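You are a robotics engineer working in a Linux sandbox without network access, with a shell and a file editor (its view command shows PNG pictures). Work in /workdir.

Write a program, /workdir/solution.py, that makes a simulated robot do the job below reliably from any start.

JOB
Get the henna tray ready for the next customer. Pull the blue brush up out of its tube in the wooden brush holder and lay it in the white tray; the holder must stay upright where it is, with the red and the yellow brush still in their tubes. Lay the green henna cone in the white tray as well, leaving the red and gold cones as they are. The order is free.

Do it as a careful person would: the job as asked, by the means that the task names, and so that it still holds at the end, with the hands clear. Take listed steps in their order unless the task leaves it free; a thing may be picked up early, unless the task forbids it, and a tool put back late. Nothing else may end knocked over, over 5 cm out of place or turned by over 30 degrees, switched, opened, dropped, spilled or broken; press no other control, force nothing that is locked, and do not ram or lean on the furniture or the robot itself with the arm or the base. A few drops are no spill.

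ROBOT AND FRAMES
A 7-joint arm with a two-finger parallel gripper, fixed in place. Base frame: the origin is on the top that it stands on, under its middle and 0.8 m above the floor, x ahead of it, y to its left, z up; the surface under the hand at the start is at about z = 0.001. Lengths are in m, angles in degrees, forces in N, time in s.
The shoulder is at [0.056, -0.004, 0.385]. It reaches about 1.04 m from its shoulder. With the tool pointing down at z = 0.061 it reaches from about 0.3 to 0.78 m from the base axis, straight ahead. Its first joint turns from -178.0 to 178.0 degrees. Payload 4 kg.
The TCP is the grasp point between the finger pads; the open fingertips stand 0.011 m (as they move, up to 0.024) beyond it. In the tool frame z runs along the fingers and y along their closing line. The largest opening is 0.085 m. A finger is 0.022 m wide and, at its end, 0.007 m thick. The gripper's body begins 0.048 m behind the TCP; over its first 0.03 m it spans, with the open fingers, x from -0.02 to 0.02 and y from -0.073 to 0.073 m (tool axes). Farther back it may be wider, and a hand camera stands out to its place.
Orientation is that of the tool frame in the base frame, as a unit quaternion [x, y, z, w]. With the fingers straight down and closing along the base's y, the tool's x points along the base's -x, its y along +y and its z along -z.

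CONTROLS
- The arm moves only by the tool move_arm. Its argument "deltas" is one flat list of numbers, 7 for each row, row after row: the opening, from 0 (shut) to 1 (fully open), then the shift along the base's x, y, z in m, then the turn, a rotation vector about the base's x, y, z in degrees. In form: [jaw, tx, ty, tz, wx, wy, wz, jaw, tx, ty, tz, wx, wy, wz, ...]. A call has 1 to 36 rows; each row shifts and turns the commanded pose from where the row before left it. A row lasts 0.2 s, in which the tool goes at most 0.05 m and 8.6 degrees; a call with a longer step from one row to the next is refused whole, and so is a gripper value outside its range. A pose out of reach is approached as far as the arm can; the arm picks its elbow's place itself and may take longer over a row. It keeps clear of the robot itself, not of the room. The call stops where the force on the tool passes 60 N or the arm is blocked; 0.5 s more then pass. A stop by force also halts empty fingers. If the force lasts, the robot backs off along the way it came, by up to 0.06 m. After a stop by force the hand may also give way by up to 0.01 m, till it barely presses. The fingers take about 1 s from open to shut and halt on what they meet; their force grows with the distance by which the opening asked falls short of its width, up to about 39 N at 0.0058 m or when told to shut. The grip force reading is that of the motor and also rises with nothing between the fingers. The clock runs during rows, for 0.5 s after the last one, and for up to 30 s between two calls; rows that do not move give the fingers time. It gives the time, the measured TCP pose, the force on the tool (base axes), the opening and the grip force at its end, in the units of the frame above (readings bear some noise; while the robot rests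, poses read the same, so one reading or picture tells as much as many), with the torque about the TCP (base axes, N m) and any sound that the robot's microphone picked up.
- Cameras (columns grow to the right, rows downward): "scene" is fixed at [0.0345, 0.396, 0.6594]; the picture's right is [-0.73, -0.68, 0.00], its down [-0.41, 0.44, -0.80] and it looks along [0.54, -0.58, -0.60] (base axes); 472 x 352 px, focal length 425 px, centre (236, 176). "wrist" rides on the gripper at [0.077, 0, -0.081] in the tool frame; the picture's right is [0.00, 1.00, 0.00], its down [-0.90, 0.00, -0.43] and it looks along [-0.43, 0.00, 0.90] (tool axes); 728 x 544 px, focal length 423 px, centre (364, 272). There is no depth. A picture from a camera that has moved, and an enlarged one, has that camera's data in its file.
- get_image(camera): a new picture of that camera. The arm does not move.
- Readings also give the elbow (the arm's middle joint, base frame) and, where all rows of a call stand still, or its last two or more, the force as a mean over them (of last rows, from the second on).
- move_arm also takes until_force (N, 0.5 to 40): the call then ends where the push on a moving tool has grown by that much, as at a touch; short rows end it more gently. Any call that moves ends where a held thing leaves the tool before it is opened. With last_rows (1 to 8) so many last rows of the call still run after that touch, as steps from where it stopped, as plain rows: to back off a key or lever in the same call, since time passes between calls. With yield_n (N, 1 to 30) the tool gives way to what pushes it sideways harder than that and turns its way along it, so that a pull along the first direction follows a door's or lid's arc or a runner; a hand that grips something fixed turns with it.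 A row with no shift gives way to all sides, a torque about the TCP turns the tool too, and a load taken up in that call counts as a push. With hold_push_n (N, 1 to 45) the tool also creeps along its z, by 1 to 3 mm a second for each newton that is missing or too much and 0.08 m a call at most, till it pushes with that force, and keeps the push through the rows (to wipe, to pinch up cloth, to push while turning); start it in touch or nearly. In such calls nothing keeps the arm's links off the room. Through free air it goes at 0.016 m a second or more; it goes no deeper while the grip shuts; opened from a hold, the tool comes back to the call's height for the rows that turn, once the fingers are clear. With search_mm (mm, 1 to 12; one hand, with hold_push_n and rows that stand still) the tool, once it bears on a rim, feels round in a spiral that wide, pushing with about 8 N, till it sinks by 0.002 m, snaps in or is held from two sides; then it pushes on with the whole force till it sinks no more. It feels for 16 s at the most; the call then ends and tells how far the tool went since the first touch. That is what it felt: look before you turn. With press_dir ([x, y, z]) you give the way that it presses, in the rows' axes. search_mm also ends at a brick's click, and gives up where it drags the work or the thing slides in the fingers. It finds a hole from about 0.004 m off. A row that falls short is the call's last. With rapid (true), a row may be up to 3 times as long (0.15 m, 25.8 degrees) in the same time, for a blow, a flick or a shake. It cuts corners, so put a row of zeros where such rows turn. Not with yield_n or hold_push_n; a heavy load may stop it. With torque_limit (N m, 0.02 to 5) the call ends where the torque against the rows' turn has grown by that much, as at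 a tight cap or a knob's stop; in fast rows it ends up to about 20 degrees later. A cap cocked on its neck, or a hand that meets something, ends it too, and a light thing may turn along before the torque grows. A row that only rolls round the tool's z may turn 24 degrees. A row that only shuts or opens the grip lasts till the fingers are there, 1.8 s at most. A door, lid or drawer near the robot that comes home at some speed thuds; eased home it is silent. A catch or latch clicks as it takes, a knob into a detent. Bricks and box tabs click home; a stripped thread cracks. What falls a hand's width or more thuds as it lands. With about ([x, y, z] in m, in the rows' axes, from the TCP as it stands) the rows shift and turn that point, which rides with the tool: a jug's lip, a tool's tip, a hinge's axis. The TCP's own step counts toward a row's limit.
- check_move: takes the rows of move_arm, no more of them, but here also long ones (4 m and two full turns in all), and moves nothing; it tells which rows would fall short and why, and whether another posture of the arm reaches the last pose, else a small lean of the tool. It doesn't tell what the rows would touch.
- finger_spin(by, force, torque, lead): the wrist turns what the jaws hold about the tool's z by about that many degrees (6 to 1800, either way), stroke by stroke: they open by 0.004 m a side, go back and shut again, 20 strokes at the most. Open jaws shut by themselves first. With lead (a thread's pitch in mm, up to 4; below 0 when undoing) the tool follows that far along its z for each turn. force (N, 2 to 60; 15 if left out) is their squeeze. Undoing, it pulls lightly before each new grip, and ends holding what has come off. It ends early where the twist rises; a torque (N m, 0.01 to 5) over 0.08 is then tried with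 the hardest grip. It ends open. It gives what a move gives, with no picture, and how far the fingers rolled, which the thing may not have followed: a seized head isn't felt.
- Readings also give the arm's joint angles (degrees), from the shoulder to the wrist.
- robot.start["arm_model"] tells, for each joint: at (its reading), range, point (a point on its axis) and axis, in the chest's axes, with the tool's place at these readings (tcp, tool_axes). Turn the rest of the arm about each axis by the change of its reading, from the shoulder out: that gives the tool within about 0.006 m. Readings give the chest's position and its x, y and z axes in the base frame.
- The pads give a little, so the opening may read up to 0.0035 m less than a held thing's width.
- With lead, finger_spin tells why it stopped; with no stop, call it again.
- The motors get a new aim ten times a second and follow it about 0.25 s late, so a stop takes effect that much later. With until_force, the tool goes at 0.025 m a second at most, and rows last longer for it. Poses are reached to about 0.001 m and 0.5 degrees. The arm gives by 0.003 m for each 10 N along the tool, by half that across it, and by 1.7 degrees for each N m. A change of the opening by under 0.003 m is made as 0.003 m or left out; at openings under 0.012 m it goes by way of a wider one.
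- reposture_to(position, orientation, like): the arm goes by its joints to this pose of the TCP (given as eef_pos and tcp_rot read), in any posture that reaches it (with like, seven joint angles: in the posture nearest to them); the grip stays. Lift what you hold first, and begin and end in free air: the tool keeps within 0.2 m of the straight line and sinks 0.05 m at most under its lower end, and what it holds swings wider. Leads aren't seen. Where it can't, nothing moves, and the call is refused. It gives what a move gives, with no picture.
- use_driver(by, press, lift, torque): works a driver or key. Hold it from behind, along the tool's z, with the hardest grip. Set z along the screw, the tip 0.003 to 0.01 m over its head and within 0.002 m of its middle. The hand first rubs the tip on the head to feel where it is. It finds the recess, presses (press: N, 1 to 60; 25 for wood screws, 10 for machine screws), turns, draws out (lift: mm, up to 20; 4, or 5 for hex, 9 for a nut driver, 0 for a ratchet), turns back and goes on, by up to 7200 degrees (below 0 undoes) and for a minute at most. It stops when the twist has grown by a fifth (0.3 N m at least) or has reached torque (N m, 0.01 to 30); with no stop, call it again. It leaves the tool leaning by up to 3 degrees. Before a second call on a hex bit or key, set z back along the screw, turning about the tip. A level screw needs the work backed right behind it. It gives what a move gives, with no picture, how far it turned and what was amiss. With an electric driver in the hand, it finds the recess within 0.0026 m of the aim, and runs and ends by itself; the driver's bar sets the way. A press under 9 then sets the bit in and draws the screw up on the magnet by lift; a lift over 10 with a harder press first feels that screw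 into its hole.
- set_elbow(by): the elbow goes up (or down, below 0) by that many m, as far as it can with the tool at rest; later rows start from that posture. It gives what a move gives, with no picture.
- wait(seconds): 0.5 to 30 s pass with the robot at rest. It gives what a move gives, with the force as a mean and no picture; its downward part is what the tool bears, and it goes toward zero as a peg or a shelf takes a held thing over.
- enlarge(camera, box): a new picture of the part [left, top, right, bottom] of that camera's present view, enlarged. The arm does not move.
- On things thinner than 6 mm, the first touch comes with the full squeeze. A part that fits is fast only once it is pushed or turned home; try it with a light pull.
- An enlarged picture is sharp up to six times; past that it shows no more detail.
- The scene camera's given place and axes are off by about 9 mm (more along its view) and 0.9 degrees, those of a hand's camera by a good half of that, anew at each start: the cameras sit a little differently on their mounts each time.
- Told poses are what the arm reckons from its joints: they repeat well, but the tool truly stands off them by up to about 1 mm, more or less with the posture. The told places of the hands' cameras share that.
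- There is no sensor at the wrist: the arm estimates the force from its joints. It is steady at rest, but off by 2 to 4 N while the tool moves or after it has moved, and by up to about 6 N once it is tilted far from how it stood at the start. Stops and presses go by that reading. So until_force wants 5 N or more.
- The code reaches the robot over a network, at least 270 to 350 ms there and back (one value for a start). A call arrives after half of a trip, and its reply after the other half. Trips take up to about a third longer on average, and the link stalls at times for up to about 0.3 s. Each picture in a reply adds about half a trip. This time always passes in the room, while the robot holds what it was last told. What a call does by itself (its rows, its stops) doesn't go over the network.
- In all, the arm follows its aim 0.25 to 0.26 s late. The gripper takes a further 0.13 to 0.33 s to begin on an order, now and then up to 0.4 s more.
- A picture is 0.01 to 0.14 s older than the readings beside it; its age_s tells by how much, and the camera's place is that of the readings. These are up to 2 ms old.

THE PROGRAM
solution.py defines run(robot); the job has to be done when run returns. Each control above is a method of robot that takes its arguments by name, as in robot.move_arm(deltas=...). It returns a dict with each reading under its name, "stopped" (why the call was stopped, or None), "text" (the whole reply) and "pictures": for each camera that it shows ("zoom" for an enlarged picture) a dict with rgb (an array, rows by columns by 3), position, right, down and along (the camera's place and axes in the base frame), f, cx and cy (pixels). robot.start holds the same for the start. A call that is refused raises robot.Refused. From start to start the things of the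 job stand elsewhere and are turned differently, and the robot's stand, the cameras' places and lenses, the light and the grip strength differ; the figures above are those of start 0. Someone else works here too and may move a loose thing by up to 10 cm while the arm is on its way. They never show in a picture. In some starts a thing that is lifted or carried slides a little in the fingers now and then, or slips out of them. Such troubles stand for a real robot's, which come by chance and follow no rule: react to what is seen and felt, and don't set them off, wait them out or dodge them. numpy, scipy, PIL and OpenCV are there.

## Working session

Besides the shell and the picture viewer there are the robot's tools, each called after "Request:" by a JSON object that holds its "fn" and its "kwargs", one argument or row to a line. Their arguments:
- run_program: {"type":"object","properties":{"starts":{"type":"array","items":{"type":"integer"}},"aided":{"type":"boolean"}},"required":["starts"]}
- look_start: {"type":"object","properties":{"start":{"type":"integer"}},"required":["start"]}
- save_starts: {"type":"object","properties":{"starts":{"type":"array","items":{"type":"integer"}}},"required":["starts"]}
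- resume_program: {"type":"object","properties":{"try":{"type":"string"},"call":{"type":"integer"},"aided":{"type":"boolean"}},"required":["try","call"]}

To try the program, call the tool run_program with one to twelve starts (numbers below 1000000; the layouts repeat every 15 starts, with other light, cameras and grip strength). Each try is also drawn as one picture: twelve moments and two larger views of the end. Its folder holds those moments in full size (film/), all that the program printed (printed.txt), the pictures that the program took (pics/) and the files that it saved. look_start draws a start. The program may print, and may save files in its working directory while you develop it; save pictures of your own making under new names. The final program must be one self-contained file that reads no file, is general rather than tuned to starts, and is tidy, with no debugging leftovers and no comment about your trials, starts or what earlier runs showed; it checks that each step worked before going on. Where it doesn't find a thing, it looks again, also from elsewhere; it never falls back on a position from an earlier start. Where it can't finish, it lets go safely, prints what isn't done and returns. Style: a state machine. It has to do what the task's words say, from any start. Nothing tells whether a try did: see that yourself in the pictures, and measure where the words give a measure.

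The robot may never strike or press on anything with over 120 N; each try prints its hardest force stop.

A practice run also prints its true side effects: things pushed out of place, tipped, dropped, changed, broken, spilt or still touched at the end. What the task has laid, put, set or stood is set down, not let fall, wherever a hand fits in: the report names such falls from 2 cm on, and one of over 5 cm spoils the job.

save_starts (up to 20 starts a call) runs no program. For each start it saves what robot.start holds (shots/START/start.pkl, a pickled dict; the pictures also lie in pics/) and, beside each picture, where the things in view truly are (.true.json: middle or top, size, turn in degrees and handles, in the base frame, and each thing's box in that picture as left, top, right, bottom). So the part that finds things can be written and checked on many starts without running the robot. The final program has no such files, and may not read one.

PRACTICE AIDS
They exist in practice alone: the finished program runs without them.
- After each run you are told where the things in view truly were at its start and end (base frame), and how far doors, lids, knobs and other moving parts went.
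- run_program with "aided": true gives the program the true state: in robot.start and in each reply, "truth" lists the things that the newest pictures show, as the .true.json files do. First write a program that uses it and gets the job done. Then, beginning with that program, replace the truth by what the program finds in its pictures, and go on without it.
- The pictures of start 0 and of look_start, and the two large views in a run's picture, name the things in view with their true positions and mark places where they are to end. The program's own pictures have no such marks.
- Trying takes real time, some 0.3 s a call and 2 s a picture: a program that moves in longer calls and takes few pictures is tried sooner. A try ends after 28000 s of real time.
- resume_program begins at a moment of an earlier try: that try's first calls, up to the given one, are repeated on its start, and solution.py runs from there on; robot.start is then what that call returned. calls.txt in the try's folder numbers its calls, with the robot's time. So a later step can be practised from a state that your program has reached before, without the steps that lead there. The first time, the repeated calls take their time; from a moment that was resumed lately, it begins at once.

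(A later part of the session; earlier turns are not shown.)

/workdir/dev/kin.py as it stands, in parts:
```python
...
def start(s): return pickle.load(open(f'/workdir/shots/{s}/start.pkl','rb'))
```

```bash
cd /workdir && cat > dev/p1_geom.py <<'E'
import itertools

import cv2
import numpy as np
from scipy.optimize import least_squares
from scipy.spatial import cKDTree
from scipy.spatial.transform import Rotation

UP = np.array([0.0, 0.0, 1.0])

# Sizes of the things, in m.
TRAY_OUTER = np.array([0.170, 0.100])
TRAY_INNER = np.array([0.161, 0.091])
TRAY_FLOOR, TRAY_RIM = 0.006, 0.030
TUBE_TOP = 0.075
FULL_OPENING = 0.085


# ---------------------------------------------------------------- geometry

def unit(v):
    v = np.asarray(v, float)
    return v / np.maximum(np.linalg.norm(v, axis=-1, keepdims=True), 1e-12)


def turn(axis, degrees):
    """Rotation matrices about an axis (or one axis each) by the given angles."""
    return Rotation.from_rotvec(np.asarray(axis) * np.radians(degrees)[..., None]).as_matrix()


def apply(rot, v):
    return (rot @ np.asarray(v)[..., None])[..., 0]


def combos(*axes):
    """Every combination of the given values, as one array for each axis."""
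    return [g.ravel() for g in np.meshgrid(*[np.asarray(a, float) for a in axes], indexing="ij")]


def thin_out(points, cell):
    """One point for each occupied cell of a grid."""
    if len(points) == 0:
        return points
    return points[np.unique(np.round(points / cell).astype(int), axis=0, return_index=True)[1]]


class Kind:
    """A rod-like thing: its colour, length and radius at the head and at the tail."""

    def __init__(self, name, colour, length, radii, holds, opening):
        self.name, self.colour, self.length, self.radii = name, colour, length, radii
        self.holds = holds        # where it may be held when it lies, from the head, best first
        self.opening = opening    # how far the fingers are open to take it

    def radius(self, s):
        return np.interp(s, (0.0, self.length), self.radii)


BRUSH = Kind("blue brush", "blue", 0.170, (0.006, 0.006), (0.075, 0.06, 0.09, 0.045, 0.105, 0.03), 0.036)
CONE = Kind("green cone", "green", 0.140, (0.0112, 0.0015), (0.042, 0.034, 0.05, 0.026, 0.06), 0.046)


class Rod:
    """A thing of some Kind, with the middle of its head and its direction to the tail."""

    def __init__(self, kind, head, way):
        self.kind, self.head, self.way = kind, np.asarray(head, float), unit(way)

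    def at(self, s):
        return self.head + np.asarray(s)[..., None] * self.way

    def beads(self, count=18):
        """Points along the axis and the radius at each."""
        s = np.linspace(0.0, self.kind.length, count)
        return self.at(s), self.kind.radius(s)

    def skin(self):
        """Points on the surface."""
        points, radii = self.beads(30)
        side = unit(np.cross(self.way, np.eye(3)[np.argmin(np.abs(self.way))]))
        ring = apply(turn(self.way, np.arange(0, 360, 60)), side)
        return (points[:, None] + radii[:, None, None] * ring).reshape(-1, 3)

    def middle(self):
        return self.at(self.kind.length / 2)

    def stands(self):
        return abs(self.way[2]) > 0.8

    def seen_from(self, pos, rot):
        return Rod(self.kind, (self.head - pos) @ rot, self.way @ rot)

    def carried_to(self, pos, rot):
        return Rod(self.kind, pos + rot @ self.head, rot @ self.way)


class Tray:
    def __init__(self, x, y, yaw):
        self.pose = np.array([x, y, yaw], float)
        self.centre = np.array([x, y, 0.0])
        self.rot = turn(UP, yaw)

    def to_base(self, points):
        return points @ self.rot.T + self.centre

    def room(self, points):
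        """How far inside the walls the points are (below zero: outside)."""
        return (TRAY_INNER - np.abs(((points - self.centre) @ self.rot)[..., :2])).min(-1)

    def outline(self, half, z, step):
        """Points round a rectangle of the tray, short of its corners, and their outward normals."""
        points, normals = [], []
        for i, sign in itertools.product((0, 1), (-1, 1)):
            reach = half[1 - i] - step / 2
            side = np.full((int(2 * reach / step) + 1, 3), float(z))
            side[:, i], side[:, 1 - i] = sign * half[i], np.linspace(-reach, reach, len(side))
            points.append(side)
            normals.append(np.tile(sign * np.eye(3)[i], (len(side), 1)))
        return self.to_base(np.vstack(points)), np.vstack(normals) @ self.rot.T

    def walls(self):
        return np.vstack([self.outline(half, z, 0.008)[0]
                          for half in (TRAY_INNER, TRAY_OUTER) for z in (TRAY_RIM, TRAY_RIM / 2)])


# ---------------------------------------------------------------- the arm and the hand

class Arm:
    """Kinematics from the robot's own model, for many postures at once; angles in degrees."""

    def __init__(self, start):
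        model = start["arm_model"]
        chest, origin = np.array(start["chest axes"]).T, np.array(start["chest position"])
        self.at = np.array(model["at"])
        self.low, self.high = np.array(model["range"]).T
        self.points = np.array(model["point"]) @ chest.T + origin
        self.axes = unit(np.array(model["axis"]) @ chest.T)
        self.tcp = np.array(start["eef_pos"])
        self.rot = Rotation.from_quat(start["tcp_rot"]).as_matrix()
        self.shoulder = np.array([*self.points[0, :2], self.points[1, 2]])
        self.hand_length = np.linalg.norm(self.tcp - self.points[5])

    def forward(self, q):
        """Tool positions and orientations, and each joint's point and axis."""
        rot, shift = np.tile(np.eye(3), (len(q), 1, 1)), np.zeros((len(q), 3))
        points, axes = [], []
        for i in range(7):
            points.append(rot @ self.points[i] + shift)
            axes.append(rot @ self.axes[i])
            rot = rot @ turn(self.axes[i], q[:, i] - self.at[i])
            shift = points[-1] - rot @ self.points[i]
        return rot @ self.tcp + shift, rot @ self.rot, np.stack(points, 1), np.stack(axes, 1)

    def follow(self, pos, rot, q, steps=16):
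        """Postures near q for the poses, and their margin to the joints' ends (-1: not reached)."""
        middle, half = (self.low + self.high) / 2, (self.high - self.low) / 2
        for left in range(steps, -1, -1):
            tcp, tool, points, axes = self.forward(q)
            twist = Rotation.from_matrix(rot @ tool.transpose(0, 2, 1)).as_rotvec()
            error = np.hstack([pos - tcp, 0.3 * twist])
            if left == 0:
                break
            jac = np.concatenate([np.cross(axes, tcp[:, None] - points), 0.3 * axes], 2)
            used = (q - middle) / half
            ease = -(0.3 * used ** 5 + np.array([0, 0, 0.15, 0, 0.05, 0, 0]) * used) * (left > 6)
            gram = jac.transpose(0, 2, 1) @ jac + 1e-3 * np.eye(6)
            wanted = error - apply(jac.transpose(0, 2, 1), ease)
            step = apply(jac, np.linalg.solve(gram, wanted[..., None])[..., 0]) + ease
            step /= np.maximum(1.0, np.abs(step).max(1, keepdims=True) / 0.4)
            q = np.clip(q + np.degrees(step), self.low, self.high)
        margin = np.minimum(q - self.low, self.high - q).min(1)
        good = (np.linalg.norm(error, axis=1) < 0.002) & (points[:, 3, 2] > 0.4)
        return q, np.where(good, margin, -1.0)

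    def solve(self, pos, rot):
        """The elbow-up posture with the widest margin for each pose."""
        wrist = self.wrist(pos, rot)
        seeds = np.tile([0.0, 35.0, 0.0, 90.0, 0.0, 50.0, 0.0], (3, len(pos), 1))
        seeds[..., 0] = np.degrees(np.arctan2(wrist[:, 1], wrist[:, 0]))
        seeds[1, :, 6], seeds[2, :, 6] = -120.0, 120.0
        q, margin = self.follow(np.tile(pos, (3, 1)), np.tile(rot, (3, 1, 1)), seeds.reshape(-1, 7), 36)
        q, margin = q.reshape(seeds.shape), margin.reshape(3, -1)
        margin = np.where((q[..., 1] > -15) & (q[..., 5] > 0), margin, -1.0)
        best, each = margin.argmax(0), np.arange(len(pos))
        return q[best, each], margin[best, each]

    def wrist(self, pos, rot):
        """The wrist's place from the shoulder."""
        return pos - self.hand_length * rot[:, :, 2] - self.shoulder

    def stretch(self, pos, rot):
        """Zero where the wrist is comfortably within reach, one at the ends of its range."""
        distance = np.linalg.norm(self.wrist(pos, rot), axis=1)
        return np.maximum(0.0, np.maximum((distance - 0.66) / 0.062, (0.34 - distance) / 0.07))


def fingertip(opening):
    """How far the fingertips stand beyond the TCP."""
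    return 0.024 - 0.0572 + np.sqrt(0.0572 ** 2 - (opening / 2 - 0.006) ** 2)


def hand_boxes(opening):
    """The hand as boxes in the tool frame (box, low or high corner, axis); the pads come first."""
    h, tip = opening / 2, fingertip(opening)
    finger = [((-0.011, h, tip - 0.020), (0.011, h + 0.008, tip)),
              ((-0.0135, h, tip - 0.040), (0.0135, h + 0.016, tip - 0.020)),
              ((-0.020, h, tip - 0.062), (0.020, h + 0.033, tip - 0.040))]
    boxes = []
    for low, high in finger:
        boxes += [(low, high), ((low[0], -high[1], low[2]), (high[0], -low[1], high[2]))]
    width = min(h + 0.040, 0.073)
    boxes += [((-0.020, -width, -0.050), (0.020, width, tip - 0.062)),
              ((-0.020, -0.073, -0.100), (0.020, 0.073, -0.050)),
              ((-0.040, -0.042, -0.140), (0.040, 0.042, -0.080)),
              ((-0.057, -0.020, -0.125), (0.100, 0.020, -0.077)),
              ((0.030, -0.048, -0.175), (0.083, 0.048, -0.125)),
              ((-0.050, -0.050, -0.360), (0.050, 0.050, -0.140))]
    return np.sort(np.array(boxes), axis=1)


def box_corners(boxes):
    picks = np.array(list(itertools.product((0, 1), repeat=3)))
    return boxes[:, picks, np.arange(3)]


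def lowest(rot, boxes):
    """Height of the boxes' lowest corner over the TCP, for each orientation."""
    return (rot[:, 2] @ box_corners(boxes).reshape(-1, 3).T).min(1)


def hand_clearance(pos, rot, boxes, cloud):
    """Least distance between the hand and a cloud of points, for each pose (0.05 at the most)."""
    result = np.full(len(pos), 0.05)
    centres, halves = boxes.mean(1), (boxes[:, 1] - boxes[:, 0]) / 2
    for i in range(len(pos)):
        local = (cloud - pos[i]) @ rot[i]
        local = local[(np.abs(local[:, :2]).max(1) < 0.15) & (local[:, 2] < 0.08)]
        if len(local):
            outside = np.maximum(np.abs(local[:, None] - centres) - halves, 0.0)
            result[i] = min(0.05, np.sqrt((outside ** 2).sum(2).min()))
    return result
E
cat > dev/p3_plan.py <<'E'


# ---------------------------------------------------------------- planning

class Plan:
    """A pose to work at, a pose to come from and a shift to leave by."""

    def __init__(self, pos, rot, entry, leave, posture, cost):
        self.pos, self.rot, self.entry, self.leave = pos, rot, entry, leave
        self.posture, self.cost = posture, cost    # the posture is the one at the entry


def shortfall(value, wanted):
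    """Zero from the wanted value on, growing to one at zero."""
    return np.maximum(0.0, 1.0 - value / wanted) ** 2


def best_plans(arm, pos, rot, entry, leave, cost, clearance, batch=120, batches=12):
    """Checks candidates, cheapest first, for clearance and reach; returns the good ones in order.

    clearance(indices) gives an added cost for each, infinite where the hand does not fit.
    """
    stretch = np.max([arm.stretch(p, rot) for p in (pos, entry, pos + leave)], 0)
    cost = np.where(stretch < 1, cost + stretch ** 2, np.inf)
    order = np.argsort(cost)[:np.isfinite(cost).sum()]
    plans = []
    for first in range(0, len(order), batch):
        picks = order[first:first + batch]
        if batches == 0 or (plans and plans[0].cost < cost[picks[0]]):
            break
        total = cost[picks] + clearance(picks)
        bound = plans[0].cost if plans else np.inf
        picks, total = picks[total < bound], total[total < bound]
        if len(picks) == 0:
            continue
        batches -= 1
        q, margin = arm.solve(pos[picks], rot[picks])
        q_entry, at_entry = arm.follow(entry[picks], rot[picks], q)
        _, at_leave = arm.follow(pos[picks] + leave[picks], rot[picks], q)
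        margin = np.min([margin, at_entry, at_leave], 0)
        total = total + 1.5 * shortfall(margin, 25.0)
        plans += [Plan(pos[i], rot[i], entry[i], leave[i], posture, value)
                  for i, posture, value, m in zip(picks, q_entry, total, margin) if m > 5]
        plans.sort(key=lambda plan: plan.cost)
    return plans


def grasp_frames(rod, outward, slant, side):
    """Tool orientations that close across the rod, coming from `outward`, at `slant` to its way."""
    cos, sin = np.cos(np.radians(slant))[:, None], np.sin(np.radians(slant))[:, None]
    z = cos * rod.way - sin * outward
    x = side[:, None] * (sin * rod.way + cos * outward)
    return np.stack([x, np.cross(z, x), z], 2)


def plan_grasps(arm, rod, cloud, ground):
    """Ways to take a rod that stands in its tube or lies on ground of the given height."""
    kind = rod.kind
    pads = hand_boxes(2 * kind.radii[0])[:2]
    if rod.stands():
        # Held aslant near its top, it can be laid flat with the hand still above the tray's walls.
        s, around, slant, side = combos((0.040, 0.030, 0.020), np.arange(0, 360, 7.5), np.arange(30, 76, 5), (1, -1))
        outward = apply(turn(rod.way, around), unit(np.cross(rod.way, (0.0, 1.0, 0.0))))
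        rot = grasp_frames(rod, outward, slant, side)
        sin, cos = np.sin(np.radians(slant)), np.cos(np.radians(slant))
        depth = fingertip(0.012) - (0.014 - 0.011 * cos) / sin
        pos = rod.at(s) - depth[:, None] * rot[:, :, 2]
        needed = np.where(side > 0, 42.0, 52.0)    # the camera takes more room than the hand's other side
        cost = (0.040 - s) * 25 + ((70 - slant) / 40) ** 2 + 0.15 * np.maximum(0, needed - slant)
        entry = pos - 0.07 * rot[:, :, 2]
        rise = unit(UP - rod.way)
        leave = np.tile(rise * (TUBE_TOP + 0.03 - rod.at(kind.length)[2]), (len(pos), 1))
        allowed = slant >= needed - 12
    else:
        hold, roll, slant, side = combos(range(len(kind.holds)), np.arange(-30, 31, 10), np.arange(50, 131, 10), (1, -1))
        s = np.array(kind.holds)[hold.astype(int)]
        outward = apply(turn(rod.way, roll), unit(UP - rod.way * rod.way[2]))
        rot = grasp_frames(rod, outward, slant, side)
        pos = rod.at(s) - 0.008 * rot[:, :, 2]
        lack = np.maximum(0.0, ground + 0.002 - pos[:, 2] - lowest(rot, pads))
        pos = pos + outward * (lack / outward[:, 2])[:, None]
        overlap = ((rod.at(s) - pos) * outward).sum(1) - (outward[:, None] @ rot @ box_corners(pads)[0].T)[:, 0].min(1)
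        cost = 0.25 * hold + (roll / 15) ** 2 + ((slant - 90) / 25) ** 2
        entry = pos + 0.09 * outward
        leave = np.tile(0.07 * UP, (len(pos), 1))
        allowed = overlap > 0.002
    boxes = hand_boxes(kind.opening)
    allowed &= pos[:, 2] + lowest(rot, boxes[6:]) > ground + 0.012
    own = rod.skin()

    def clearance(picks):
        gap = np.min([hand_clearance(pos[picks] + shift, rot[picks], boxes, cloud)
                      for shift in (0 * pos[picks], (entry - pos)[picks] / 3, (entry - pos)[picks] * 2 / 3,
                                    leave[picks] / 4)], 0)
        free = hand_clearance(pos[picks], rot[picks], boxes[6:], own) > 0.004
        return np.where((gap > 0.003) & free, 4 * shortfall(gap, 0.018), np.inf)

    return best_plans(arm, pos, rot, entry, leave, np.where(allowed, cost, np.inf), clearance)


def plan_layings(arm, held, width, tray, cloud, spare):
    """Ways to lay the held rod (given in the tool frame) flat on a free part of the tray's floor.

    With `spare`, it keeps to the side, so that room is left for the next thing.
    """
    kind = held.kind
    radii = np.array(kind.radii)
    taper = np.degrees((radii[0] - radii[1]) / kind.length)
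    across = unit(np.array([0.0, 1.0, 0.0]) - held.way * held.way[1])
    above = np.cross(held.way, across)
    above *= -np.sign(above[2])
    in_hand = np.stack([held.way, np.cross(above, held.way), above], 1)

    yaw, roll, dip = combos(np.arange(0, 360, 15), np.arange(-24, 25, 8), (0, 4, 8, 12, -4, -8))
    lying = turn(UP, yaw + tray.pose[2]) @ turn((0, 1, 0), dip + taper) @ turn((1, 0, 0), roll)
    rot = lying @ in_hand.T
    ends = np.einsum("nij,ej->nei", rot, held.at((0.0, kind.length)))
    boxes = hand_boxes(width + 0.016)
    height = TRAY_FLOOR - np.minimum(lowest(rot, boxes[:2]) - 0.0015, (ends[..., 2] - radii).min(1))
    fall = (height[:, None] + ends[..., 2] - radii).mean(1) - TRAY_FLOOR
    body = height + lowest(rot, boxes[6:]) - TRAY_RIM
    turn_cost = (fall / 0.010) ** 2 + (roll / 20) ** 2 + 2 * shortfall(body, 0.015)
    turn_cost[(fall > 0.03) | (body < -0.012)] = np.inf

    u, v, k = combos(np.arange(-0.135, 0.136, 0.015), np.arange(-0.06, 0.061, 0.012), np.flatnonzero(np.isfinite(turn_cost)))
    k = k.astype(int)
    pos = tray.to_base(np.stack([u, v, 0 * u], 1)) - ends[k].mean(1)
    pos[:, 2] = height[k]
    wall_gap = (tray.room(pos[:, None] + ends[k]) - radii).min(1)
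    pos, k, v, wall_gap = (a[wall_gap > 0.008] for a in (pos, k, v, wall_gap))
    share = np.linspace(0, 1, 12)[:, None]
    beads = pos[:, None] + ends[k, :1] * (1 - share) + ends[k, 1:] * share
    inside = cloud[tray.room(cloud) > 0.003]
    gap = np.full(len(pos), 0.05)
    if len(inside) and len(pos):
        gap = cKDTree(inside[:, :2]).query(beads[..., :2], distance_upper_bound=0.06)[0].min(1) - radii[0]
    cost = turn_cost[k] + 4 * shortfall(wall_gap, 0.032) + 4 * shortfall(gap, 0.04)
    if spare:
        askew = np.abs(np.sin(np.radians(yaw[k])))
        cost += 0.8 * askew + 0.8 * shortfall(np.abs(v), 0.048)
    cost[gap < 0.006] = np.inf
    leave = 0.09 * lying[k, :, 2]
    rot = rot[k]

    def clearance(picks):
        gap = np.min([hand_clearance(pos[picks] + shift, rot[picks], boxes, cloud)
                      for shift in (0.0, 0.015 * UP, leave[picks] / 5)], 0)
        return np.where(gap > 0.004, 3 * shortfall(gap, 0.018), np.inf)

    return best_plans(arm, pos, rot, pos + 0.09 * UP, leave, cost, clearance)
E
cat > dev/truthworld.py <<'E'


def truth_world(things):
    W={'cloud':[], 'cones':[]}
    T={}
    for t in things:
        if t['name']=='henna cone': W['cones'].append(t)
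        else: T.setdefault(t['name'],t)
    tt=T['henna cone tray']; c=tt.get('top',tt.get('centre')); W['tray']=Tray(c[0],c[1],tt['yaw'])
    st=T['brush stand']; sR=turn(UP,st['yaw']); sc=np.array(st['centre'])*[1,1,0]
    def brush(t):
        c=np.array(t['centre']); d=-(sR[:,1]*np.sin(np.radians(7))+UP*np.cos(np.radians(7)))
        return Rod(BRUSH,c-0.085*d,d)
    W['brush']=brush(T['blue dye brush'])
    cl=[brush(T[n]).skin() for n in ('red dye brush','yellow dye brush')]
    x,y=combos(np.arange(-.1,.101,.01),np.arange(-.035,.036,.01)); cl.append(np.stack([x,y,0*x+0.012],1)@sR.T+sc)
    k,a,z=combos((-.065,0,.065),np.radians(np.arange(0,360,40)),np.arange(.015,.076,.01)); cl.append(np.stack([k+.014*np.cos(a),.014*np.sin(a),z],1)@sR.T+sc)
    def cone(t):
        d=-turn(UP,t['yaw'])[:,1]; c=np.array(t['centre']); z0=t['foot_top_z'][0]
        h=c-0.07*d; h[2]=z0+0.0104; return Rod(CONE,h,d-UP*0.0645)
    cones=[cone(t) for t in W['cones']]
    W['cone']=cones[0]
    if len(cones)<3:
        cones+= [Rod(CONE,W['tray'].to_base(np.array([u,0.07,0.016])),-W['tray'].rot[:,1]) for u in (-0.104,-0.135)]
    cl+=[c.skin() for c in cones[1:]]
    if 'price stand' in T:
        t=T['price stand']; x,z=combos(np.arange(-.07,.071,.01),np.arange(0,.101,.01)); cl.append(np.stack([x,0*x,z],1)@turn(UP,t['yaw']).T+np.array(t['centre'])*[1,1,0])
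    cl.append(W['tray'].walls())
    W['cloud']=thin_out(np.vstack(cl),0.005)
    return W
E
cat > dev/t2.py <<'E'
import sys,time,json,pickle
exec(open('p1_geom.py').read()); exec(open('p3_plan.py').read()); exec(open('truthworld.py').read())
np.set_printoptions(precision=3,suppress=True,linewidth=160)
for s in range(15):
    arm=Arm(pickle.load(open(f'../shots/{s}/start.pkl','rb')))
    W=truth_world(json.load(open(f'../shots/{s}/pics/000_scene.true.json'))['things'])
    cloud=W['cloud']; rods={'brush':W['brush'],'cone':W['cone']}
    for name in ('cone','brush'):
        rod=rods[name]; other=rods['brush' if name=='cone' else 'cone']
        cl=np.vstack([cloud,other.skin()])
        t=time.time(); G=plan_grasps(arm,rod,cl,0.0); t1=time.time()-t
        if not G: print(s,name,'NO GRASP'); continue
        g=G[0]; held=rod.seen_from(g.pos,g.rot)
        t=time.time(); L=plan_layings(arm,held,0.012 if name=='brush' else 0.018,W['tray'],cl,name=='cone'); t2=time.time()-t
        print(s,name,f'{t1:.1f}s c={g.cost:.2f} slant={np.degrees(np.arccos(held.way[2])):.0f} side={np.sign(held.way[0]):.0f} s={-held.head@held.way:.3f} gap={hand_clearance(g.pos[None],g.rot[None],hand_boxes(rod.kind.opening),cl)[0]:.3f}',g.posture.round(),end=' | ')
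        if not L: print('NO LAY'); continue
        l=L[0]; r2=held.carried_to(l.pos,l.rot); rods[name]=r2
        print(f'{t2:.1f}s c={l.cost:.2f} z={r2.at((0,rod.kind.length))[:,2]} tilt={np.degrees(np.arccos(-l.rot[2,2])):.0f}',l.posture.round())
E
cd dev && time python3 t2.py
```

```text
0 cone 0.2s c=0.31 slant=80 side=1 s=0.041 gap=0.019 [  24.   58.   39.   80.  -34.   60. -132.] | 0.4s c=0.43 z=[0.019 0.009] tilt=10 [-16.  66.  -4.  47.  -3.  59.  95.]
0 brush 1.2s c=1.72 slant=40 side=1 s=0.008 gap=0.013 [ 55.  38.   5. 107.  45.  56.  55.] | 0.4s c=3.14 z=[0.036 0.012] tilt=44 [  16.   77.   24.   37.   23.   63. -117.]
1 cone 0.2s c=0.26 slant=90 side=1 s=0.034 gap=0.017 [  4.  43. -16. 110.  29.  30.  90.] | 0.4s c=0.06 z=[0.017 0.008] tilt=4 [ -3.  64.  12.  52. -16.  67. -48.]
1 brush 1.1s c=1.72 slant=40 side=1 s=0.008 gap=0.013 [64. 44.  6. 92. 36. 67. 57.] | 0.4s c=0.37 z=[0.024 0.012] tilt=46 [  30.   68.   28.   68.   30.   44. -104.]
2 cone 0.2s c=0.00 slant=90 side=1 s=0.042 gap=0.050 [ 5. 56.  9. 73. -6. 54. 49.] | 0.4s c=0.47 z=[0.027 0.007] tilt=11 [  -2.   65.   18.   51.  -23.   55. -113.]
2 brush 1.2s c=1.72 slant=40 side=1 s=0.008 gap=0.013 [ -6.  55. -17.  70. -13.  87. -51.] | 0.4s c=0.42 z=[0.024 0.012] tilt=46 [-43.  74. -20.  51. -32.  55. 103.]
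3 cone 0.2s c=0.16 slant=100 side=1 s=0.043 gap=0.020 [  8.  49. -14.  95.   2.  47. -44.] | 0.4s c=0.06 z=[0.017 0.008] tilt=14 [-10.  62.   4.  57. -20.  62. -81.]
3 brush 1.5s c=1.65 slant=45 side=1 s=0.029 gap=0.011 [ 42.  66.   8.  57.   0. 109.  10.] | 0.4s c=0.46 z=[0.024 0.012] tilt=41 [-43.  69. -28.  66. -14.  62. 115.]
4 cone 0.3s c=2.31 slant=80 side=-1 s=0.041 gap=0.006 [  9.  61.  -3.  62.   1.  69. -71.] | 0.4s c=0.05 z=[0.017 0.008] tilt=6 [-8. 58.  8. 65. -2. 60. 55.]
4 brush 1.2s c=1.72 slant=40 side=1 s=0.008 gap=0.013 [ 55.  38.   5. 106.  45.  57.  55.] | 0.3s c=1.38 z=[0.024 0.012] tilt=46 [-66.  67. -37.  85. -22.  36. 109.]
5 cone 0.2s c=0.00 slant=90 side=-1 s=0.042 gap=0.032 [-17.  42. -20. 114.  29.  25.  -5.] | 0.4s c=0.42 z=[0.017 0.017] tilt=0 [-26.  68. -30.  48.  30.  69. 139.]
5 brush 1.2s c=1.72 slant=40 side=1 s=0.008 gap=0.013 [ -7.  58. -16.  63. -12.  92. -50.] | 0.4s c=1.19 z=[0.025 0.014] tilt=46 [ 30.  65.  41.  92.  33.  11. -88.]
6 cone 0.2s c=0.03 slant=90 side=1 s=0.042 gap=0.050 [-20.  39. -18. 123.  40.  22.  94.] | 0.4s c=0.05 z=[0.017 0.008] tilt=4 [-3. 62.  8. 58. -5. 64. 45.]
6 brush 1.2s c=1.72 slant=40 side=1 s=0.008 gap=0.013 [ -6.  56. -16.  68. -13.  89. -50.] | 0.4s c=0.36 z=[0.024 0.012] tilt=46 [-58.  67. -41.  90. -24.  20. 100.]
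7 cone 0.2s c=0.00 slant=90 side=1 s=0.042 gap=0.050 [ 17.  54.   2.  77.  -5.  52. -28.] | 0.4s c=0.06 z=[0.017 0.008] tilt=4 [-20.  64.  11.  53. -12.  68. -16.]
7 brush 1.1s c=1.72 slant=40 side=1 s=0.008 gap=0.013 [ -4.  52. -17.  76. -15.  83. -51.] | 0.4s c=1.64 z=[0.036 0.012] tilt=43 [ 23.  60.  41.  97.  16.   7. -89.]
8 cone 0.2s c=0.00 slant=90 side=-1 s=0.042 gap=0.050 [ -3.  39.   9. 118.  -6.  24. -94.] | 0.4s c=0.31 z=[0.017 0.008] tilt=4 [ -9.  69.  12.  41.  -8.  71. -97.]
8 brush 1.5s c=1.23 slant=45 side=1 s=0.029 gap=0.011 [ 40.  62.  12.  67.   2. 102.  16.] | 0.4s c=1.87 z=[0.024 0.012] tilt=41 [-38.  77. -15.  38. -29.  66.  99.]
9 cone 0.2s c=0.00 slant=90 side=-1 s=0.042 gap=0.050 [ 14.  46.  -3.  98.  10.  35. -67.] | 0.4s c=0.05 z=[0.017 0.008] tilt=4 [-16.  60.   8.  62.  -4.  56. -57.]
9 brush 1.5s c=1.44 slant=45 side=1 s=0.029 gap=0.011 [ 39.  65.  12.  60.   2. 106.  15.] | 0.4s c=0.36 z=[0.024 0.012] tilt=41 [  17.   65.   25.   70.   26.   45. -103.]
10 cone 0.3s c=0.00 slant=90 side=-1 s=0.042 gap=0.042 [ 20.  43. -18. 111.  18.  30.  81.] | 0.4s c=0.05 z=[0.017 0.008] tilt=4 [-25.  52. -10.  82.  13.  44. -35.]
10 brush 1.5s c=1.23 slant=45 side=1 s=0.029 gap=0.011 [ 40.  63.  12.  66.   2. 102.  16.] | 0.4s c=0.61 z=[0.024 0.012] tilt=41 [ 27.  53.  36. 128. 141.  16. 151.]
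11 cone 0.1s c=0.00 slant=90 side=-1 s=0.042 gap=0.050 [-13.  42. -14. 110.  12.  28.  64.] | 0.4s c=0.05 z=[0.017 0.008] tilt=4 [ -4.  64.  12.  52.  -7.  64. -87.]
11 brush 1.1s c=1.72 slant=40 side=1 s=0.008 gap=0.013 [  2.  60. -17.  58. -16.  90. -58.] | 0.4s c=1.71 z=[0.025 0.014] tilt=46 [  24.   77.   25.   43.   24.   68. -116.]
12 cone 0.1s c=0.21 slant=100 side=1 s=0.043 gap=0.050 [  1.  40. -17. 123.  34.  35.   5.] | 0.4s c=0.06 z=[0.017 0.008] tilt=14 [-12.  59.   5.  65.  12.  55.  89.]
12 brush 1.2s c=1.72 slant=40 side=1 s=0.008 gap=0.013 [  3.  46. -18.  91. -21.  70. -55.] | 0.5s c=0.45 z=[0.024 0.012] tilt=46 [  17.   70.   26.   61.   27.   55. -108.]
13 cone 0.1s c=0.02 slant=90 side=-1 s=0.042 gap=0.050 [-12.  39. -19. 122.  22.  22.  79.] | 0.4s c=0.05 z=[0.017 0.008] tilt=4 [-20.  61.  -6.  60.   1.  60.  98.]
13 brush 1.3s c=1.72 slant=40 side=1 s=0.008 gap=0.013 [74. 42.  4. 96. 32. 70. 48.] | 0.5s c=0.95 z=[0.024 0.012] tilt=46 [  17.   72.   24.   55.   27.   60. -108.]
14 cone 0.2s c=0.24 slant=100 side=-1 s=0.043 gap=0.033 [ -9.  45. -38. 124.  33.  34. 112.] | 0.5s c=0.06 z=[0.017 0.008] tilt=14 [   4.   63.   44.   71.  -34.   73. -143.]
14 brush 1.7s c=1.72 slant=40 side=1 s=0.008 gap=0.013 [81. 44. -6. 93. 29. 79. 36.] | 1.3s c=5.42 z=[0.047 0.012] tilt=38 [ -71.   53.  -45.  124. -139.    2. -150.]
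real	0m36.482s
user	0m39.091s
sys	0m0.422s
```

```bash
cd /workdir && cat > dev/exp1.py <<'E'

import pickle
np.set_printoptions(precision=4,suppress=True,linewidth=160)
class M:
    def __init__(s,robot):
        s.robot=robot; s.r=robot.start; s.arm=Arm(robot.start); s.jaw=1.0; s.log=[]
    @property
    def pos(s): return np.array(s.r['eef_pos'])
    @property
    def rot(s): return Rotation.from_quat(s.r['tcp_rot']).as_matrix()
    def rep(s,tag):
        r=s.r; print(tag,'t',r['time'],r['eef_pos'],'F',r['contact_force'],'w',r['gripper_width'],r['gripper_force'],r['joint angles'],r['stopped'],{k:v for k,v in r.items() if k not in ('stopped','text','time','eef_pos','tcp_rot','contact_force','ft_torque','gripper_width','gripper_force','joint angles','elbow','chest position','chest axes','truth','pictures')})
    def glide(s,pos,rot=None,step=0.02,**kw):
        d=pos-s.pos; w=np.zeros(3) if rot is None else Rotation.from_matrix(rot@s.rot.T).as_rotvec(degrees=True)
        n=int(min(36,max(np.linalg.norm(d)/step,np.linalg.norm(w)/5)+1))
        s.r=s.robot.move_arm(deltas=[float(v) for v in [s.jaw,*(d/n),*(w/n)]*n],**kw); s.rep('glide')
    def grip(s,w):
        s.jaw=w/0.085; s.r=s.robot.move_arm(deltas=[s.jaw,0,0,0,0,0,0]*2); s.rep('grip')
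    def swing(s,q):
        p,R,_,_=s.arm.forward(q[None])
        try:
            s.r=s.robot.reposture_to(position=p[0].tolist(),orientation=Rotation.from_matrix(R[0]).as_quat().tolist(),like=q.tolist()); s.rep(f'swing {q.round()}')
        except s.robot.Refused as e:
            print('refused',e); s.swing((q+np.array(s.r['joint angles']))/2); s.swing(q)
    def look(s,tag,cam='wrist'):
        r=s.robot.get_image(camera=cam); s.log.append(dict(tag=tag,cam=cam,pic=r['pictures'][cam],pos=s.pos,rot=s.rot,w=s.r['gripper_width'],truth=r['truth']))
        return r['truth']
def view_pose(az,r,z,yaw,tilt=25):
    A=turn(UP,az); R=turn(UP,az+yaw)@turn((0,1,0),180-tilt)@turn(UP,180.)
    cam=np.array([0.06,0,0])+A@np.array([r,0,z])
    return cam-R@np.array([0.077,0,-0.081]),R
def run(robot):
    m=M(robot); arm=m.arm
    try:
        m.glide(m.pos+UP*max(0,0.36-m.pos[2]),step=0.04)
        for az,r,z,yaw in ((35,.5,.52,35),(5,.52,.54,0),(-22,.6,.5,-45)):
            p,R=view_pose(az,r,z,yaw); q,mg=arm.solve(p[None],R[None]); print(mg); m.swing(q[0]); tr=m.look('survey')
        W=truth_world(tr); cloud=W['cloud']; rods={'brush':W['brush'],'cone':W['cone']}
        for name in ('cone','brush'):
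            rod=rods[name]; cl=np.vstack([cloud,rods['brush' if name=='cone' else 'cone'].skin()])
            g=plan_grasps(arm,rod,cl,0.0)[0]
            m.grip(0.085)
            q,_=arm.follow((g.entry+UP*max(0.05,0.27-g.entry[2]))[None],g.rot[None],g.posture[None]); m.swing(q[0]); m.look(name+' over')
            m.glide(g.entry,g.rot); tr=m.look(name+' entry')
            W2=truth_world(tr); print('moved',W2[name].head-rod.head,W2['tray'].pose-W['tray'].pose)
            m.grip(rod.kind.opening)
            m.glide(g.pos,g.rot,until_force=8); m.look(name+' at')
            m.grip(0); tr=m.look(name+' shut'); held=rod.seen_from(m.pos,m.rot)
            m.glide(m.pos+g.leave,step=0.01); tr=m.look(name+' up'); print([t for t in tr if t['name'] in ('blue dye brush','brush stand','henna cone')]); m.look(name+' up','scene')
            l=plan_layings(arm,held,m.r['gripper_width'],W['tray'],cl,name=='cone')[0]
            m.glide(m.pos+UP*(0.14 if name=='cone' else 0.1),step=0.03)
            q,_=arm.follow((l.entry+UP*0.1)[None],l.rot[None],l.posture[None]); m.swing(q[0]); m.look(name+' carried')
            m.glide(l.entry,l.rot); m.look(name+' lay entry')
            m.glide(l.pos,l.rot,until_force=6); tr=m.look(name+' lay'); print(l.pos,[t for t in tr if t['name'] in ('blue dye brush','henna cone')]); m.look(name+' lay','scene')
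            m.grip(m.r['gripper_width']+0.016)
            m.glide(m.pos+l.leave); tr=m.look(name+' left'); print([t for t in tr if t['name'] in ('blue dye brush','henna cone')])
            rods[name]=held.carried_to(l.pos,l.rot)
            m.glide(m.pos+UP*0.15,step=0.04)
        p,R=view_pose(-15,.6,.5,0); q,mg=arm.solve(p[None],R[None]); m.grip(0.085); m.swing(q[0]); m.look('end')
    finally:
        pickle.dump(m.log,open('log.pkl','wb'))
E
cat dev/p1_geom.py dev/p3_plan.py dev/truthworld.py dev/exp1.py > solution.py
```

```text
(no output)
```

Request:
{"fn": "run_program", "kwargs": {
  "starts": [9],
  "aided": true
}}

```text
start 9: the program ran to its end; ended at 111 s after 60 calls; force stops 0; side effects: none; picture: runs/003_start9/film.png
truly, at the start (base frame, m): blue dye brush middle [0.363, 0.137, 0.097], turned -45.0 degrees; henna cone tray top [0.701, -0.235, 0.006], turned 102.0 degrees; henna cone middle [0.528, 0.14, 0.01], turned -132.0 degrees; red dye brush middle [0.317, 0.183, 0.097], turned -45.0 degrees; yellow dye brush middle [0.409, 0.091, 0.097], turned -45.0 degrees; brush stand middle [0.358, 0.132, 0.037], turned -45.0 degrees
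truly, at the end (base frame, m): blue dye brush middle [0.72, -0.201, 0.011], turned -168.0 degrees; henna cone tray top [0.701, -0.235, 0.006], turned 102.0 degrees; henna cone middle [0.66, -0.212, 0.016], turned -168.0 degrees; red dye brush middle [0.317, 0.183, 0.097], turned -45.0 degrees; yellow dye brush middle [0.409, 0.091, 0.097], turned -45.0 degrees; brush stand middle [0.358, 0.132, 0.037], turned -45.0 degrees; henna cone tray middle [0.701, -0.235, 0.015], turned 102.0 degrees; henna cone middle [0.723, -0.337, 0.016], turned 101.0 degrees
075, -0.1474, 0.123] F [-1.0, 0.8, -1.1] w 0.0109 20.8 [17.0, 65.3, 25.9, 70.3, 24.7, 44.8, -101.8] None {"joints allow a turn about the tool's z of": [120.0, -300.0]}
glide t 95.6 [0.7066, -0.1481, 0.0325] F [1.2, 2.0, -0.6] w 0.0109 20.8 [17.4, 75.5, 27.0, 67.0, 23.4, 40.4, -106.3] None {"joints allow a turn about the tool's z of": [110.0, -300.0]}
[ 0.707  -0.1472  0.0328] [{'name': 'blue dye brush', 'centre': [0.718, -0.202, 0.018], 'size': [0.012, 0.012, 0.17], 'yaw': -168.0, 'tilt': 86, 'foot_top_z': [0.005, 0.03]}, {'name': 'henna cone', 'centre': [0.66, -0.212, 0.016], 'size': [0.024, 0.14, 0.021], 'yaw': -168.0, 'tilt': 0, 'foot_top_z': [0.006, 0.026]}, {'name': 'henna cone', 'centre': [0.723, -0.337, 0.016], 'size': [0.024, 0.14, 0.021], 'yaw': 101.0, 'tilt': 0, 'foot_top_z': [0.006, 0.026]}, {'name': 'henna cone', 'centre': [0.729, -0.367, 0.016], 'size': [0.024, 0.14, 0.021], 'yaw': 103.0, 'tilt': 0, 'foot_top_z': [0.006, 0.026]}]
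grip t 98.4 [0.7068, -0.1478, 0.0324] F [1.6, 0.9, 0.1] w 0.0262 0.0 [17.3, 75.6, 27.0, 66.5, 23.2, 41.0, -106.4] None {'mean force': [1.62, 0.82, 0.12], "joints allow a turn about the tool's z of": [110.0, -300.0]}
glide t 100.3 [0.7073, -0.1538, 0.1223] F [1.1, 1.5, -2.7] w 0.0262 0.0 [16.4, 65.8, 25.7, 69.4, 24.9, 45.6, -101.7] None {"joints allow a turn about the tool's z of": [120.0, -300.0]}
[{'name': 'blue dye brush', 'centre': [0.72, -0.201, 0.011], 'size': [0.012, 0.012, 0.17], 'yaw': -168.0, 'tilt': 91, 'foot_top_z': [0.002, 0.02]}, {'name': 'henna cone', 'centre': [0.66, -0.212, 0.016], 'size': [0.024, 0.14, 0.021], 'yaw': -168.0, 'tilt': 0, 'foot_top_z': [0.006, 0.026]}, {'name': 'henna cone', 'centre': [0.723, -0.337, 0.016], 'size': [0.024, 0.14, 0.021], 'yaw': 101.0, 'tilt': 0, 'foot_top_z': [0.006, 0.026]}, {'name': 'henna cone', 'centre': [0.729, -0.367, 0.016], 'size': [0.024, 0.14, 0.021], 'yaw': 103.0, 'tilt': 0, 'foot_top_z': [0.006, 0.026]}]
glide t 102.4 [0.7074, -0.1538, 0.2729] F [-1.1, 0.3, -2.5] w 0.0262 0.1 [16.0, 52.6, 25.5, 66.3, 24.0, 58.3, -91.3] None {"joints allow a turn about the tool's z of": [130.0, -280.0]}
grip t 104.6 [0.7079, -0.1534, 0.2727] F [-1.3, 0.3, -1.6] w 0.0851 0.2 [16.1, 52.7, 25.5, 66.2, 24.1, 58.3, -91.4] None {'mean force': [-1.21, 0.34, -1.6], "joints allow a turn about the tool's z of": [130.0, -280.0]}
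swing [-26.  20. -15.  90.   8.  45.  -6.] t 110.0 [0.6052, -0.1461, 0.3937] F [3.2, 0.7, -0.4] w 0.0851 0.1 [-23.7, 19.8, -11.9, 90.7, 6.7, 45.0, -5.4] None {}
```

```bash
cd /workdir && sed -e "s/{\"joints allow.*//" -e "s/'size': \[[^]]*\], //g" runs/003_start9/printed.txt | cut -c1-330 | head -48
```

```text
glide t 1.3 [0.4723, 0.1151, 0.3604] F [0.9, 1.6, 0.6] w 0.0851 0.1 [-17.6, 26.0, -49.0, 91.4, 20.4, 71.9, 145.0] None 
[47.47]
swing [ -6.  13. -32.  98. -13.  54.  52.] t 7.0 [0.4575, 0.2531, 0.4139] F [0.1, 0.4, 0.4] w 0.0851 0.0 [-6.9, 13.5, -33.3, 97.7, -12.9, 53.6, 51.8] None {}
[46.1742]
swing [ -6.   8. -12.  99.   2.  49.  -2.] t 11.2 [0.5423, 0.0417, 0.4341] F [2.3, -0.1, -1.8] w 0.0851 0.0 [-6.3, 7.6, -12.7, 98.7, 3.0, 49.0, -2.5] None {}
[57.2148]
swing [ 12.  29.  34.  79.   4.  60. -52.] t 15.2 [0.6027, -0.192, 0.3943] F [-0.1, 1.4, -0.7] w 0.0851 0.0 [11.9, 29.5, 34.0, 78.7, 3.2, 60.1, -51.9] None {}
grip t 17.1 [0.6026, -0.1919, 0.3944] F [-0.1, 1.5, -0.8] w 0.0851 0.0 [11.9, 29.4, 34.0, 78.8, 3.3, 60.1, -51.9] None {'mean force': [-0.01, 1.46, -0.8], "joints allow a turn about the tool's z of": [170.0, -250.0]}
swing [ 14.  32.  -4.  90.   6.  57. -63.] t 19.9 [0.5432, 0.1268, 0.27] F [0.7, 1.5, -0.1] w 0.0851 0.2 [14.6, 31.7, -3.0, 89.9, 5.8, 56.6, -62.2] None {}
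glide t 22.9 [0.5444, 0.1249, 0.1165] F [-0.2, 1.6, -1.3] w 0.0851 0.0 [15.8, 46.0, -0.8, 97.3, 6.5, 35.1, -63.6] None 
moved [0. 0. 0.] [0. 0. 0.]
grip t 25.3 [0.5445, 0.1249, 0.1165] F [-0.2, 1.5, -1.5] w 0.0465 0.0 [15.8, 46.0, -0.8, 97.4, 6.5, 35.0, -63.6] None {'mean force': [-0.2, 1.5, -1.56], "joints allow a turn about the tool's z of": [170.0, -290.0]}
glide t 29.7 [0.5478, 0.1224, 0.0259] F [0.1, 1.5, 0.4] w 0.0465 0.1 [16.2, 56.7, 0.6, 96.7, 6.4, 24.9, -63.6] None 
grip t 32.3 [0.5478, 0.1224, 0.0264] F [0.2, 1.3, 0.6] w 0.0196 21.1 [16.2, 56.6, 0.6, 96.7, 6.4, 24.9, -63.6] None {'mean force': [0.14, 1.34, 0.47], "joints allow a turn about the tool's z of": [170.0, -290.0]}
glide t 35.2 [0.5477, 0.1224, 0.0971] F [-1.4, 1.1, -1.9] w 0.0196 21.0 [14.9, 48.3, -1.5, 97.1, 7.8, 32.9, -64.4] None 
[{'name': 'blue dye brush', 'centre': [0.363, 0.137, 0.097], 'yaw': -45.0, 'tilt': 7, 'foot_top_z': [0.012, 0.182]}, {'name': 'henna cone', 'centre': [0.528, 0.141, 0.08], 'yaw': -133.0, 'tilt': 0, 'foot_top_z': [0.07, 0.091]}, {'name': 'brush stand', 'centre': [0.358, 0.132, 0.037], 'yaw': -45.0, 'tilt': 0, 'foot_top_z': [0.0, 
glide t 38.5 [0.5478, 0.1227, 0.2373] F [1.5, -0.4, -0.6] w 0.0196 20.5 [14.3, 34.6, -2.4, 91.5, 5.7, 52.2, -61.7] None 
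swing [-18.  54.   6.  55.  -2.  69. -56.] t 41.1 [0.6647, -0.2391, 0.2231] F [0.8, 2.3, 0.0] w 0.0196 20.3 [-17.4, 53.9, 6.7, 54.8, -2.1, 69.2, -56.1] None {}
glide t 43.6 [0.6656, -0.2387, 0.1222] F [0.5, 1.0, -0.7] w 0.0196 20.6 [-17.2, 60.9, 6.7, 59.5, -2.9, 57.7, -56.1] None 
glide t 48.5 [0.6646, -0.2378, 0.0337] F [-0.1, 0.6, 0.2] w 0.0196 21.1 [-17.2, 68.7, 6.7, 59.8, -3.8, 49.7, -56.1] None 
[ 0.6651 -0.2388  0.033 ] [{'name': 'blue dye brush', 'centre': [0.363, 0.137, 0.097], 'yaw': -45.0, 'tilt': 7, 'foot_top_z': [0.012, 0.182]}, {'name': 'henna cone', 'centre': [0.66, -0.212, 0.017], 'yaw': -169.0, 'tilt': 0, 'foot_top_z': [0.006, 0.028]}, {'name': 'henna cone', 'centre': [0.723, -0.337, 0.016], 'yaw': 101.0, 'ti
grip t 51.1 [0.6646, -0.2378, 0.0335] F [-0.1, 0.5, 0.4] w 0.036 0.0 [-17.1, 68.7, 6.7, 59.8, -3.8, 49.6, -56.1] None {'mean force': [0.04, 0.57, 0.34], "joints allow a turn about the tool's z of": [140.0, -260.0]}
glide t 52.9 [0.6639, -0.2316, 0.1241] F [0.7, -0.7, 0.0] w 0.036 0.0 [-16.3, 60.2, 7.4, 60.8, -3.6, 57.2, -56.2] None 
[{'name': 'blue dye brush', 'centre': [0.363, 0.137, 0.097], 'yaw': -45.0, 'tilt': 7, 'foot_top_z': [0.012, 0.182]}, {'name': 'henna cone', 'centre': [0.66, -0.212, 0.016], 'yaw': -168.0, 'tilt': 0, 'foot_top_z': [0.006, 0.026]}, {'name': 'henna cone', 'centre': [0.723, -0.337, 0.016], 'yaw': 101.0, 'tilt': 0, 'foot_top_z': [0.0
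glide t 55.0 [0.6635, -0.2321, 0.2738] F [1.7, 1.5, -1.5] w 0.036 0.1 [-16.3, 51.1, 8.4, 51.2, -3.3, 75.8, -55.8] None 
grip t 58.5 [0.6636, -0.2321, 0.2736] F [1.9, 1.3, -0.8] w 0.0851 0.1 [-16.3, 51.1, 8.4, 51.2, -3.3, 75.8, -55.8] None {'mean force': [1.92, 1.33, -0.89], "joints allow a turn about the tool's z of": [130.0, -250.0]}
swing [ 39.  59.  11.  59.   4. 113.  16.] t 63.1 [0.4142, 0.1888, 0.2704] F [-0.9, 1.7, -0.2] w 0.0851 0.1 [38.7, 58.3, 10.1, 59.2, 4.2, 113.2, 15.7] None {}
glide t 65.2 [0.4139, 0.1881, 0.193] F [-1.1, 2.6, 1.1] w 0.0851 0.0 [38.3, 65.0, 9.3, 60.2, 3.3, 106.1, 14.3] None 
moved [0. 0. 0.] [0. 0. 0.]
grip t 67.8 [0.414, 0.1879, 0.1935] F [-1.1, 2.6, 1.2] w 0.0357 0.0 [38.3, 64.8, 9.3, 60.4, 3.3, 105.9, 14.3] None {'mean force': [-1.2, 2.63, 1.17], "joints allow a turn about the tool's z of": [220.0, -190.0]}
glide t 71.4 [0.3752, 0.1494, 0.1507] F [-0.1, 2.3, -0.6] w 0.0357 0.0 [38.0, 63.1, 8.9, 75.4, 3.8, 92.7, 13.5] None 
grip t 73.8 [0.3754, 0.1496, 0.1508] F [0.0, 2.3, -0.6] w 0.0109 20.7 [38.0, 63.1, 9.0, 75.4, 3.8, 92.6, 13.4] None {'mean force': [-0.04, 2.32, -0.6], "joints allow a turn about the tool's z of": [240.0, -200.0]}
glide t 77.2 [0.3794, 0.1536, 0.2435] F [-1.1, 1.6, -0.9] w 0.0109 20.5 [38.0, 54.7, 8.9, 73.8, 5.2, 102.5, 14.5] None 
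[{'name': 'blue dye brush', 'centre': [0.366, 0.141, 0.189], 'yaw': -45.0, 'tilt': 8, 'foot_top_z': [0.104, 0.274]}, {'name': 'henna cone', 'centre': [0.66, -0.212, 0.016], 'yaw': -168.0, 'tilt': 0, 'foot_top_z': [0.006, 0.026]}, {'name': 'brush stand', 'centre': [0.358, 0.132, 0.037], 'yaw': -45.0, 'tilt': 0, 'foot_top_z': [0.0
glide t 80.3 [0.3795, 0.1536, 0.3441] F [-1.6, 1.4, -1.0] w 0.0109 20.8 [38.6, 47.2, 10.2, 69.1, 6.6, 114.7, 17.0] None 
swing [ 16.  56.  24.  69.  26.  54. -96.] t 88.0 [0.7071, -0.1466, 0.223] F [0.7, 1.6, 0.0] w 0.0109 20.5 [17.0, 56.2, 25.6, 69.1, 24.5, 53.2, -95.2] None {}
glide t 90.5 [0.7075, -0.1474, 0.123] F [-1.0, 0.8, -1.1] w 0.0109 20.8 [17.0, 65.3, 25.9, 70.3, 24.7, 44.8, -101.8] None 
glide t 95.6 [0.7066, -0.1481, 0.0325] F [1.2, 2.0, -0.6] w 0.0109 20.8 [17.4, 75.5, 27.0, 67.0, 23.4, 40.4, -106.3] None 
[ 0.707  -0.1472  0.0328] [{'name': 'blue dye brush', 'centre': [0.718, -0.202, 0.018], 'yaw': -168.0, 'tilt': 86, 'foot_top_z': [0.005, 0.03]}, {'name': 'henna cone', 'centre': [0.66, -0.212, 0.016], 'yaw': -168.0, 'tilt': 0, 'foot_top_z': [0.006, 0.026]}, {'name': 'henna cone', 'centre': [0.723, -0.337, 0.016], 'yaw': 101.0, '
grip t 98.4 [0.7068, -0.1478, 0.0324] F [1.6, 0.9, 0.1] w 0.0262 0.0 [17.3, 75.6, 27.0, 66.5, 23.2, 41.0, -106.4] None {'mean force': [1.62, 0.82, 0.12], "joints allow a turn about the tool's z of": [110.0, -300.0]}
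glide t 100.3 [0.7073, -0.1538, 0.1223] F [1.1, 1.5, -2.7] w 0.0262 0.0 [16.4, 65.8, 25.7, 69.4, 24.9, 45.6, -101.7] None 
[{'name': 'blue dye brush', 'centre': [0.72, -0.201, 0.011], 'yaw': -168.0, 'tilt': 91, 'foot_top_z': [0.002, 0.02]}, {'name': 'henna cone', 'centre': [0.66, -0.212, 0.016], 'yaw': -168.0, 'tilt': 0, 'foot_top_z': [0.006, 0.026]}, {'name': 'henna cone', 'centre': [0.723, -0.337, 0.016], 'yaw': 101.0, 'tilt': 0, 'foot_top_z': [0.
glide t 102.4 [0.7074, -0.1538, 0.2729] F [-1.1, 0.3, -2.5] w 0.0262 0.1 [16.0, 52.6, 25.5, 66.3, 24.0, 58.3, -91.3] None 
grip t 104.6 [0.7079, -0.1534, 0.2727] F [-1.3, 0.3, -1.6] w 0.0851 0.2 [16.1, 52.7, 25.5, 66.2, 24.1, 58.3, -91.4] None {'mean force': [-1.21, 0.34, -1.6], "joints allow a turn about the tool's z of": [130.0, -280.0]}
swing [-26.  20. -15.  90.   8.  45.  -6.] t 110.0 [0.6052, -0.1461, 0.3937] F [3.2, 0.7, -0.4] w 0.0851 0.1 [-23.7, 19.8, -11.9, 90.7, 6.7, 45.0, -5.4] None {}
```

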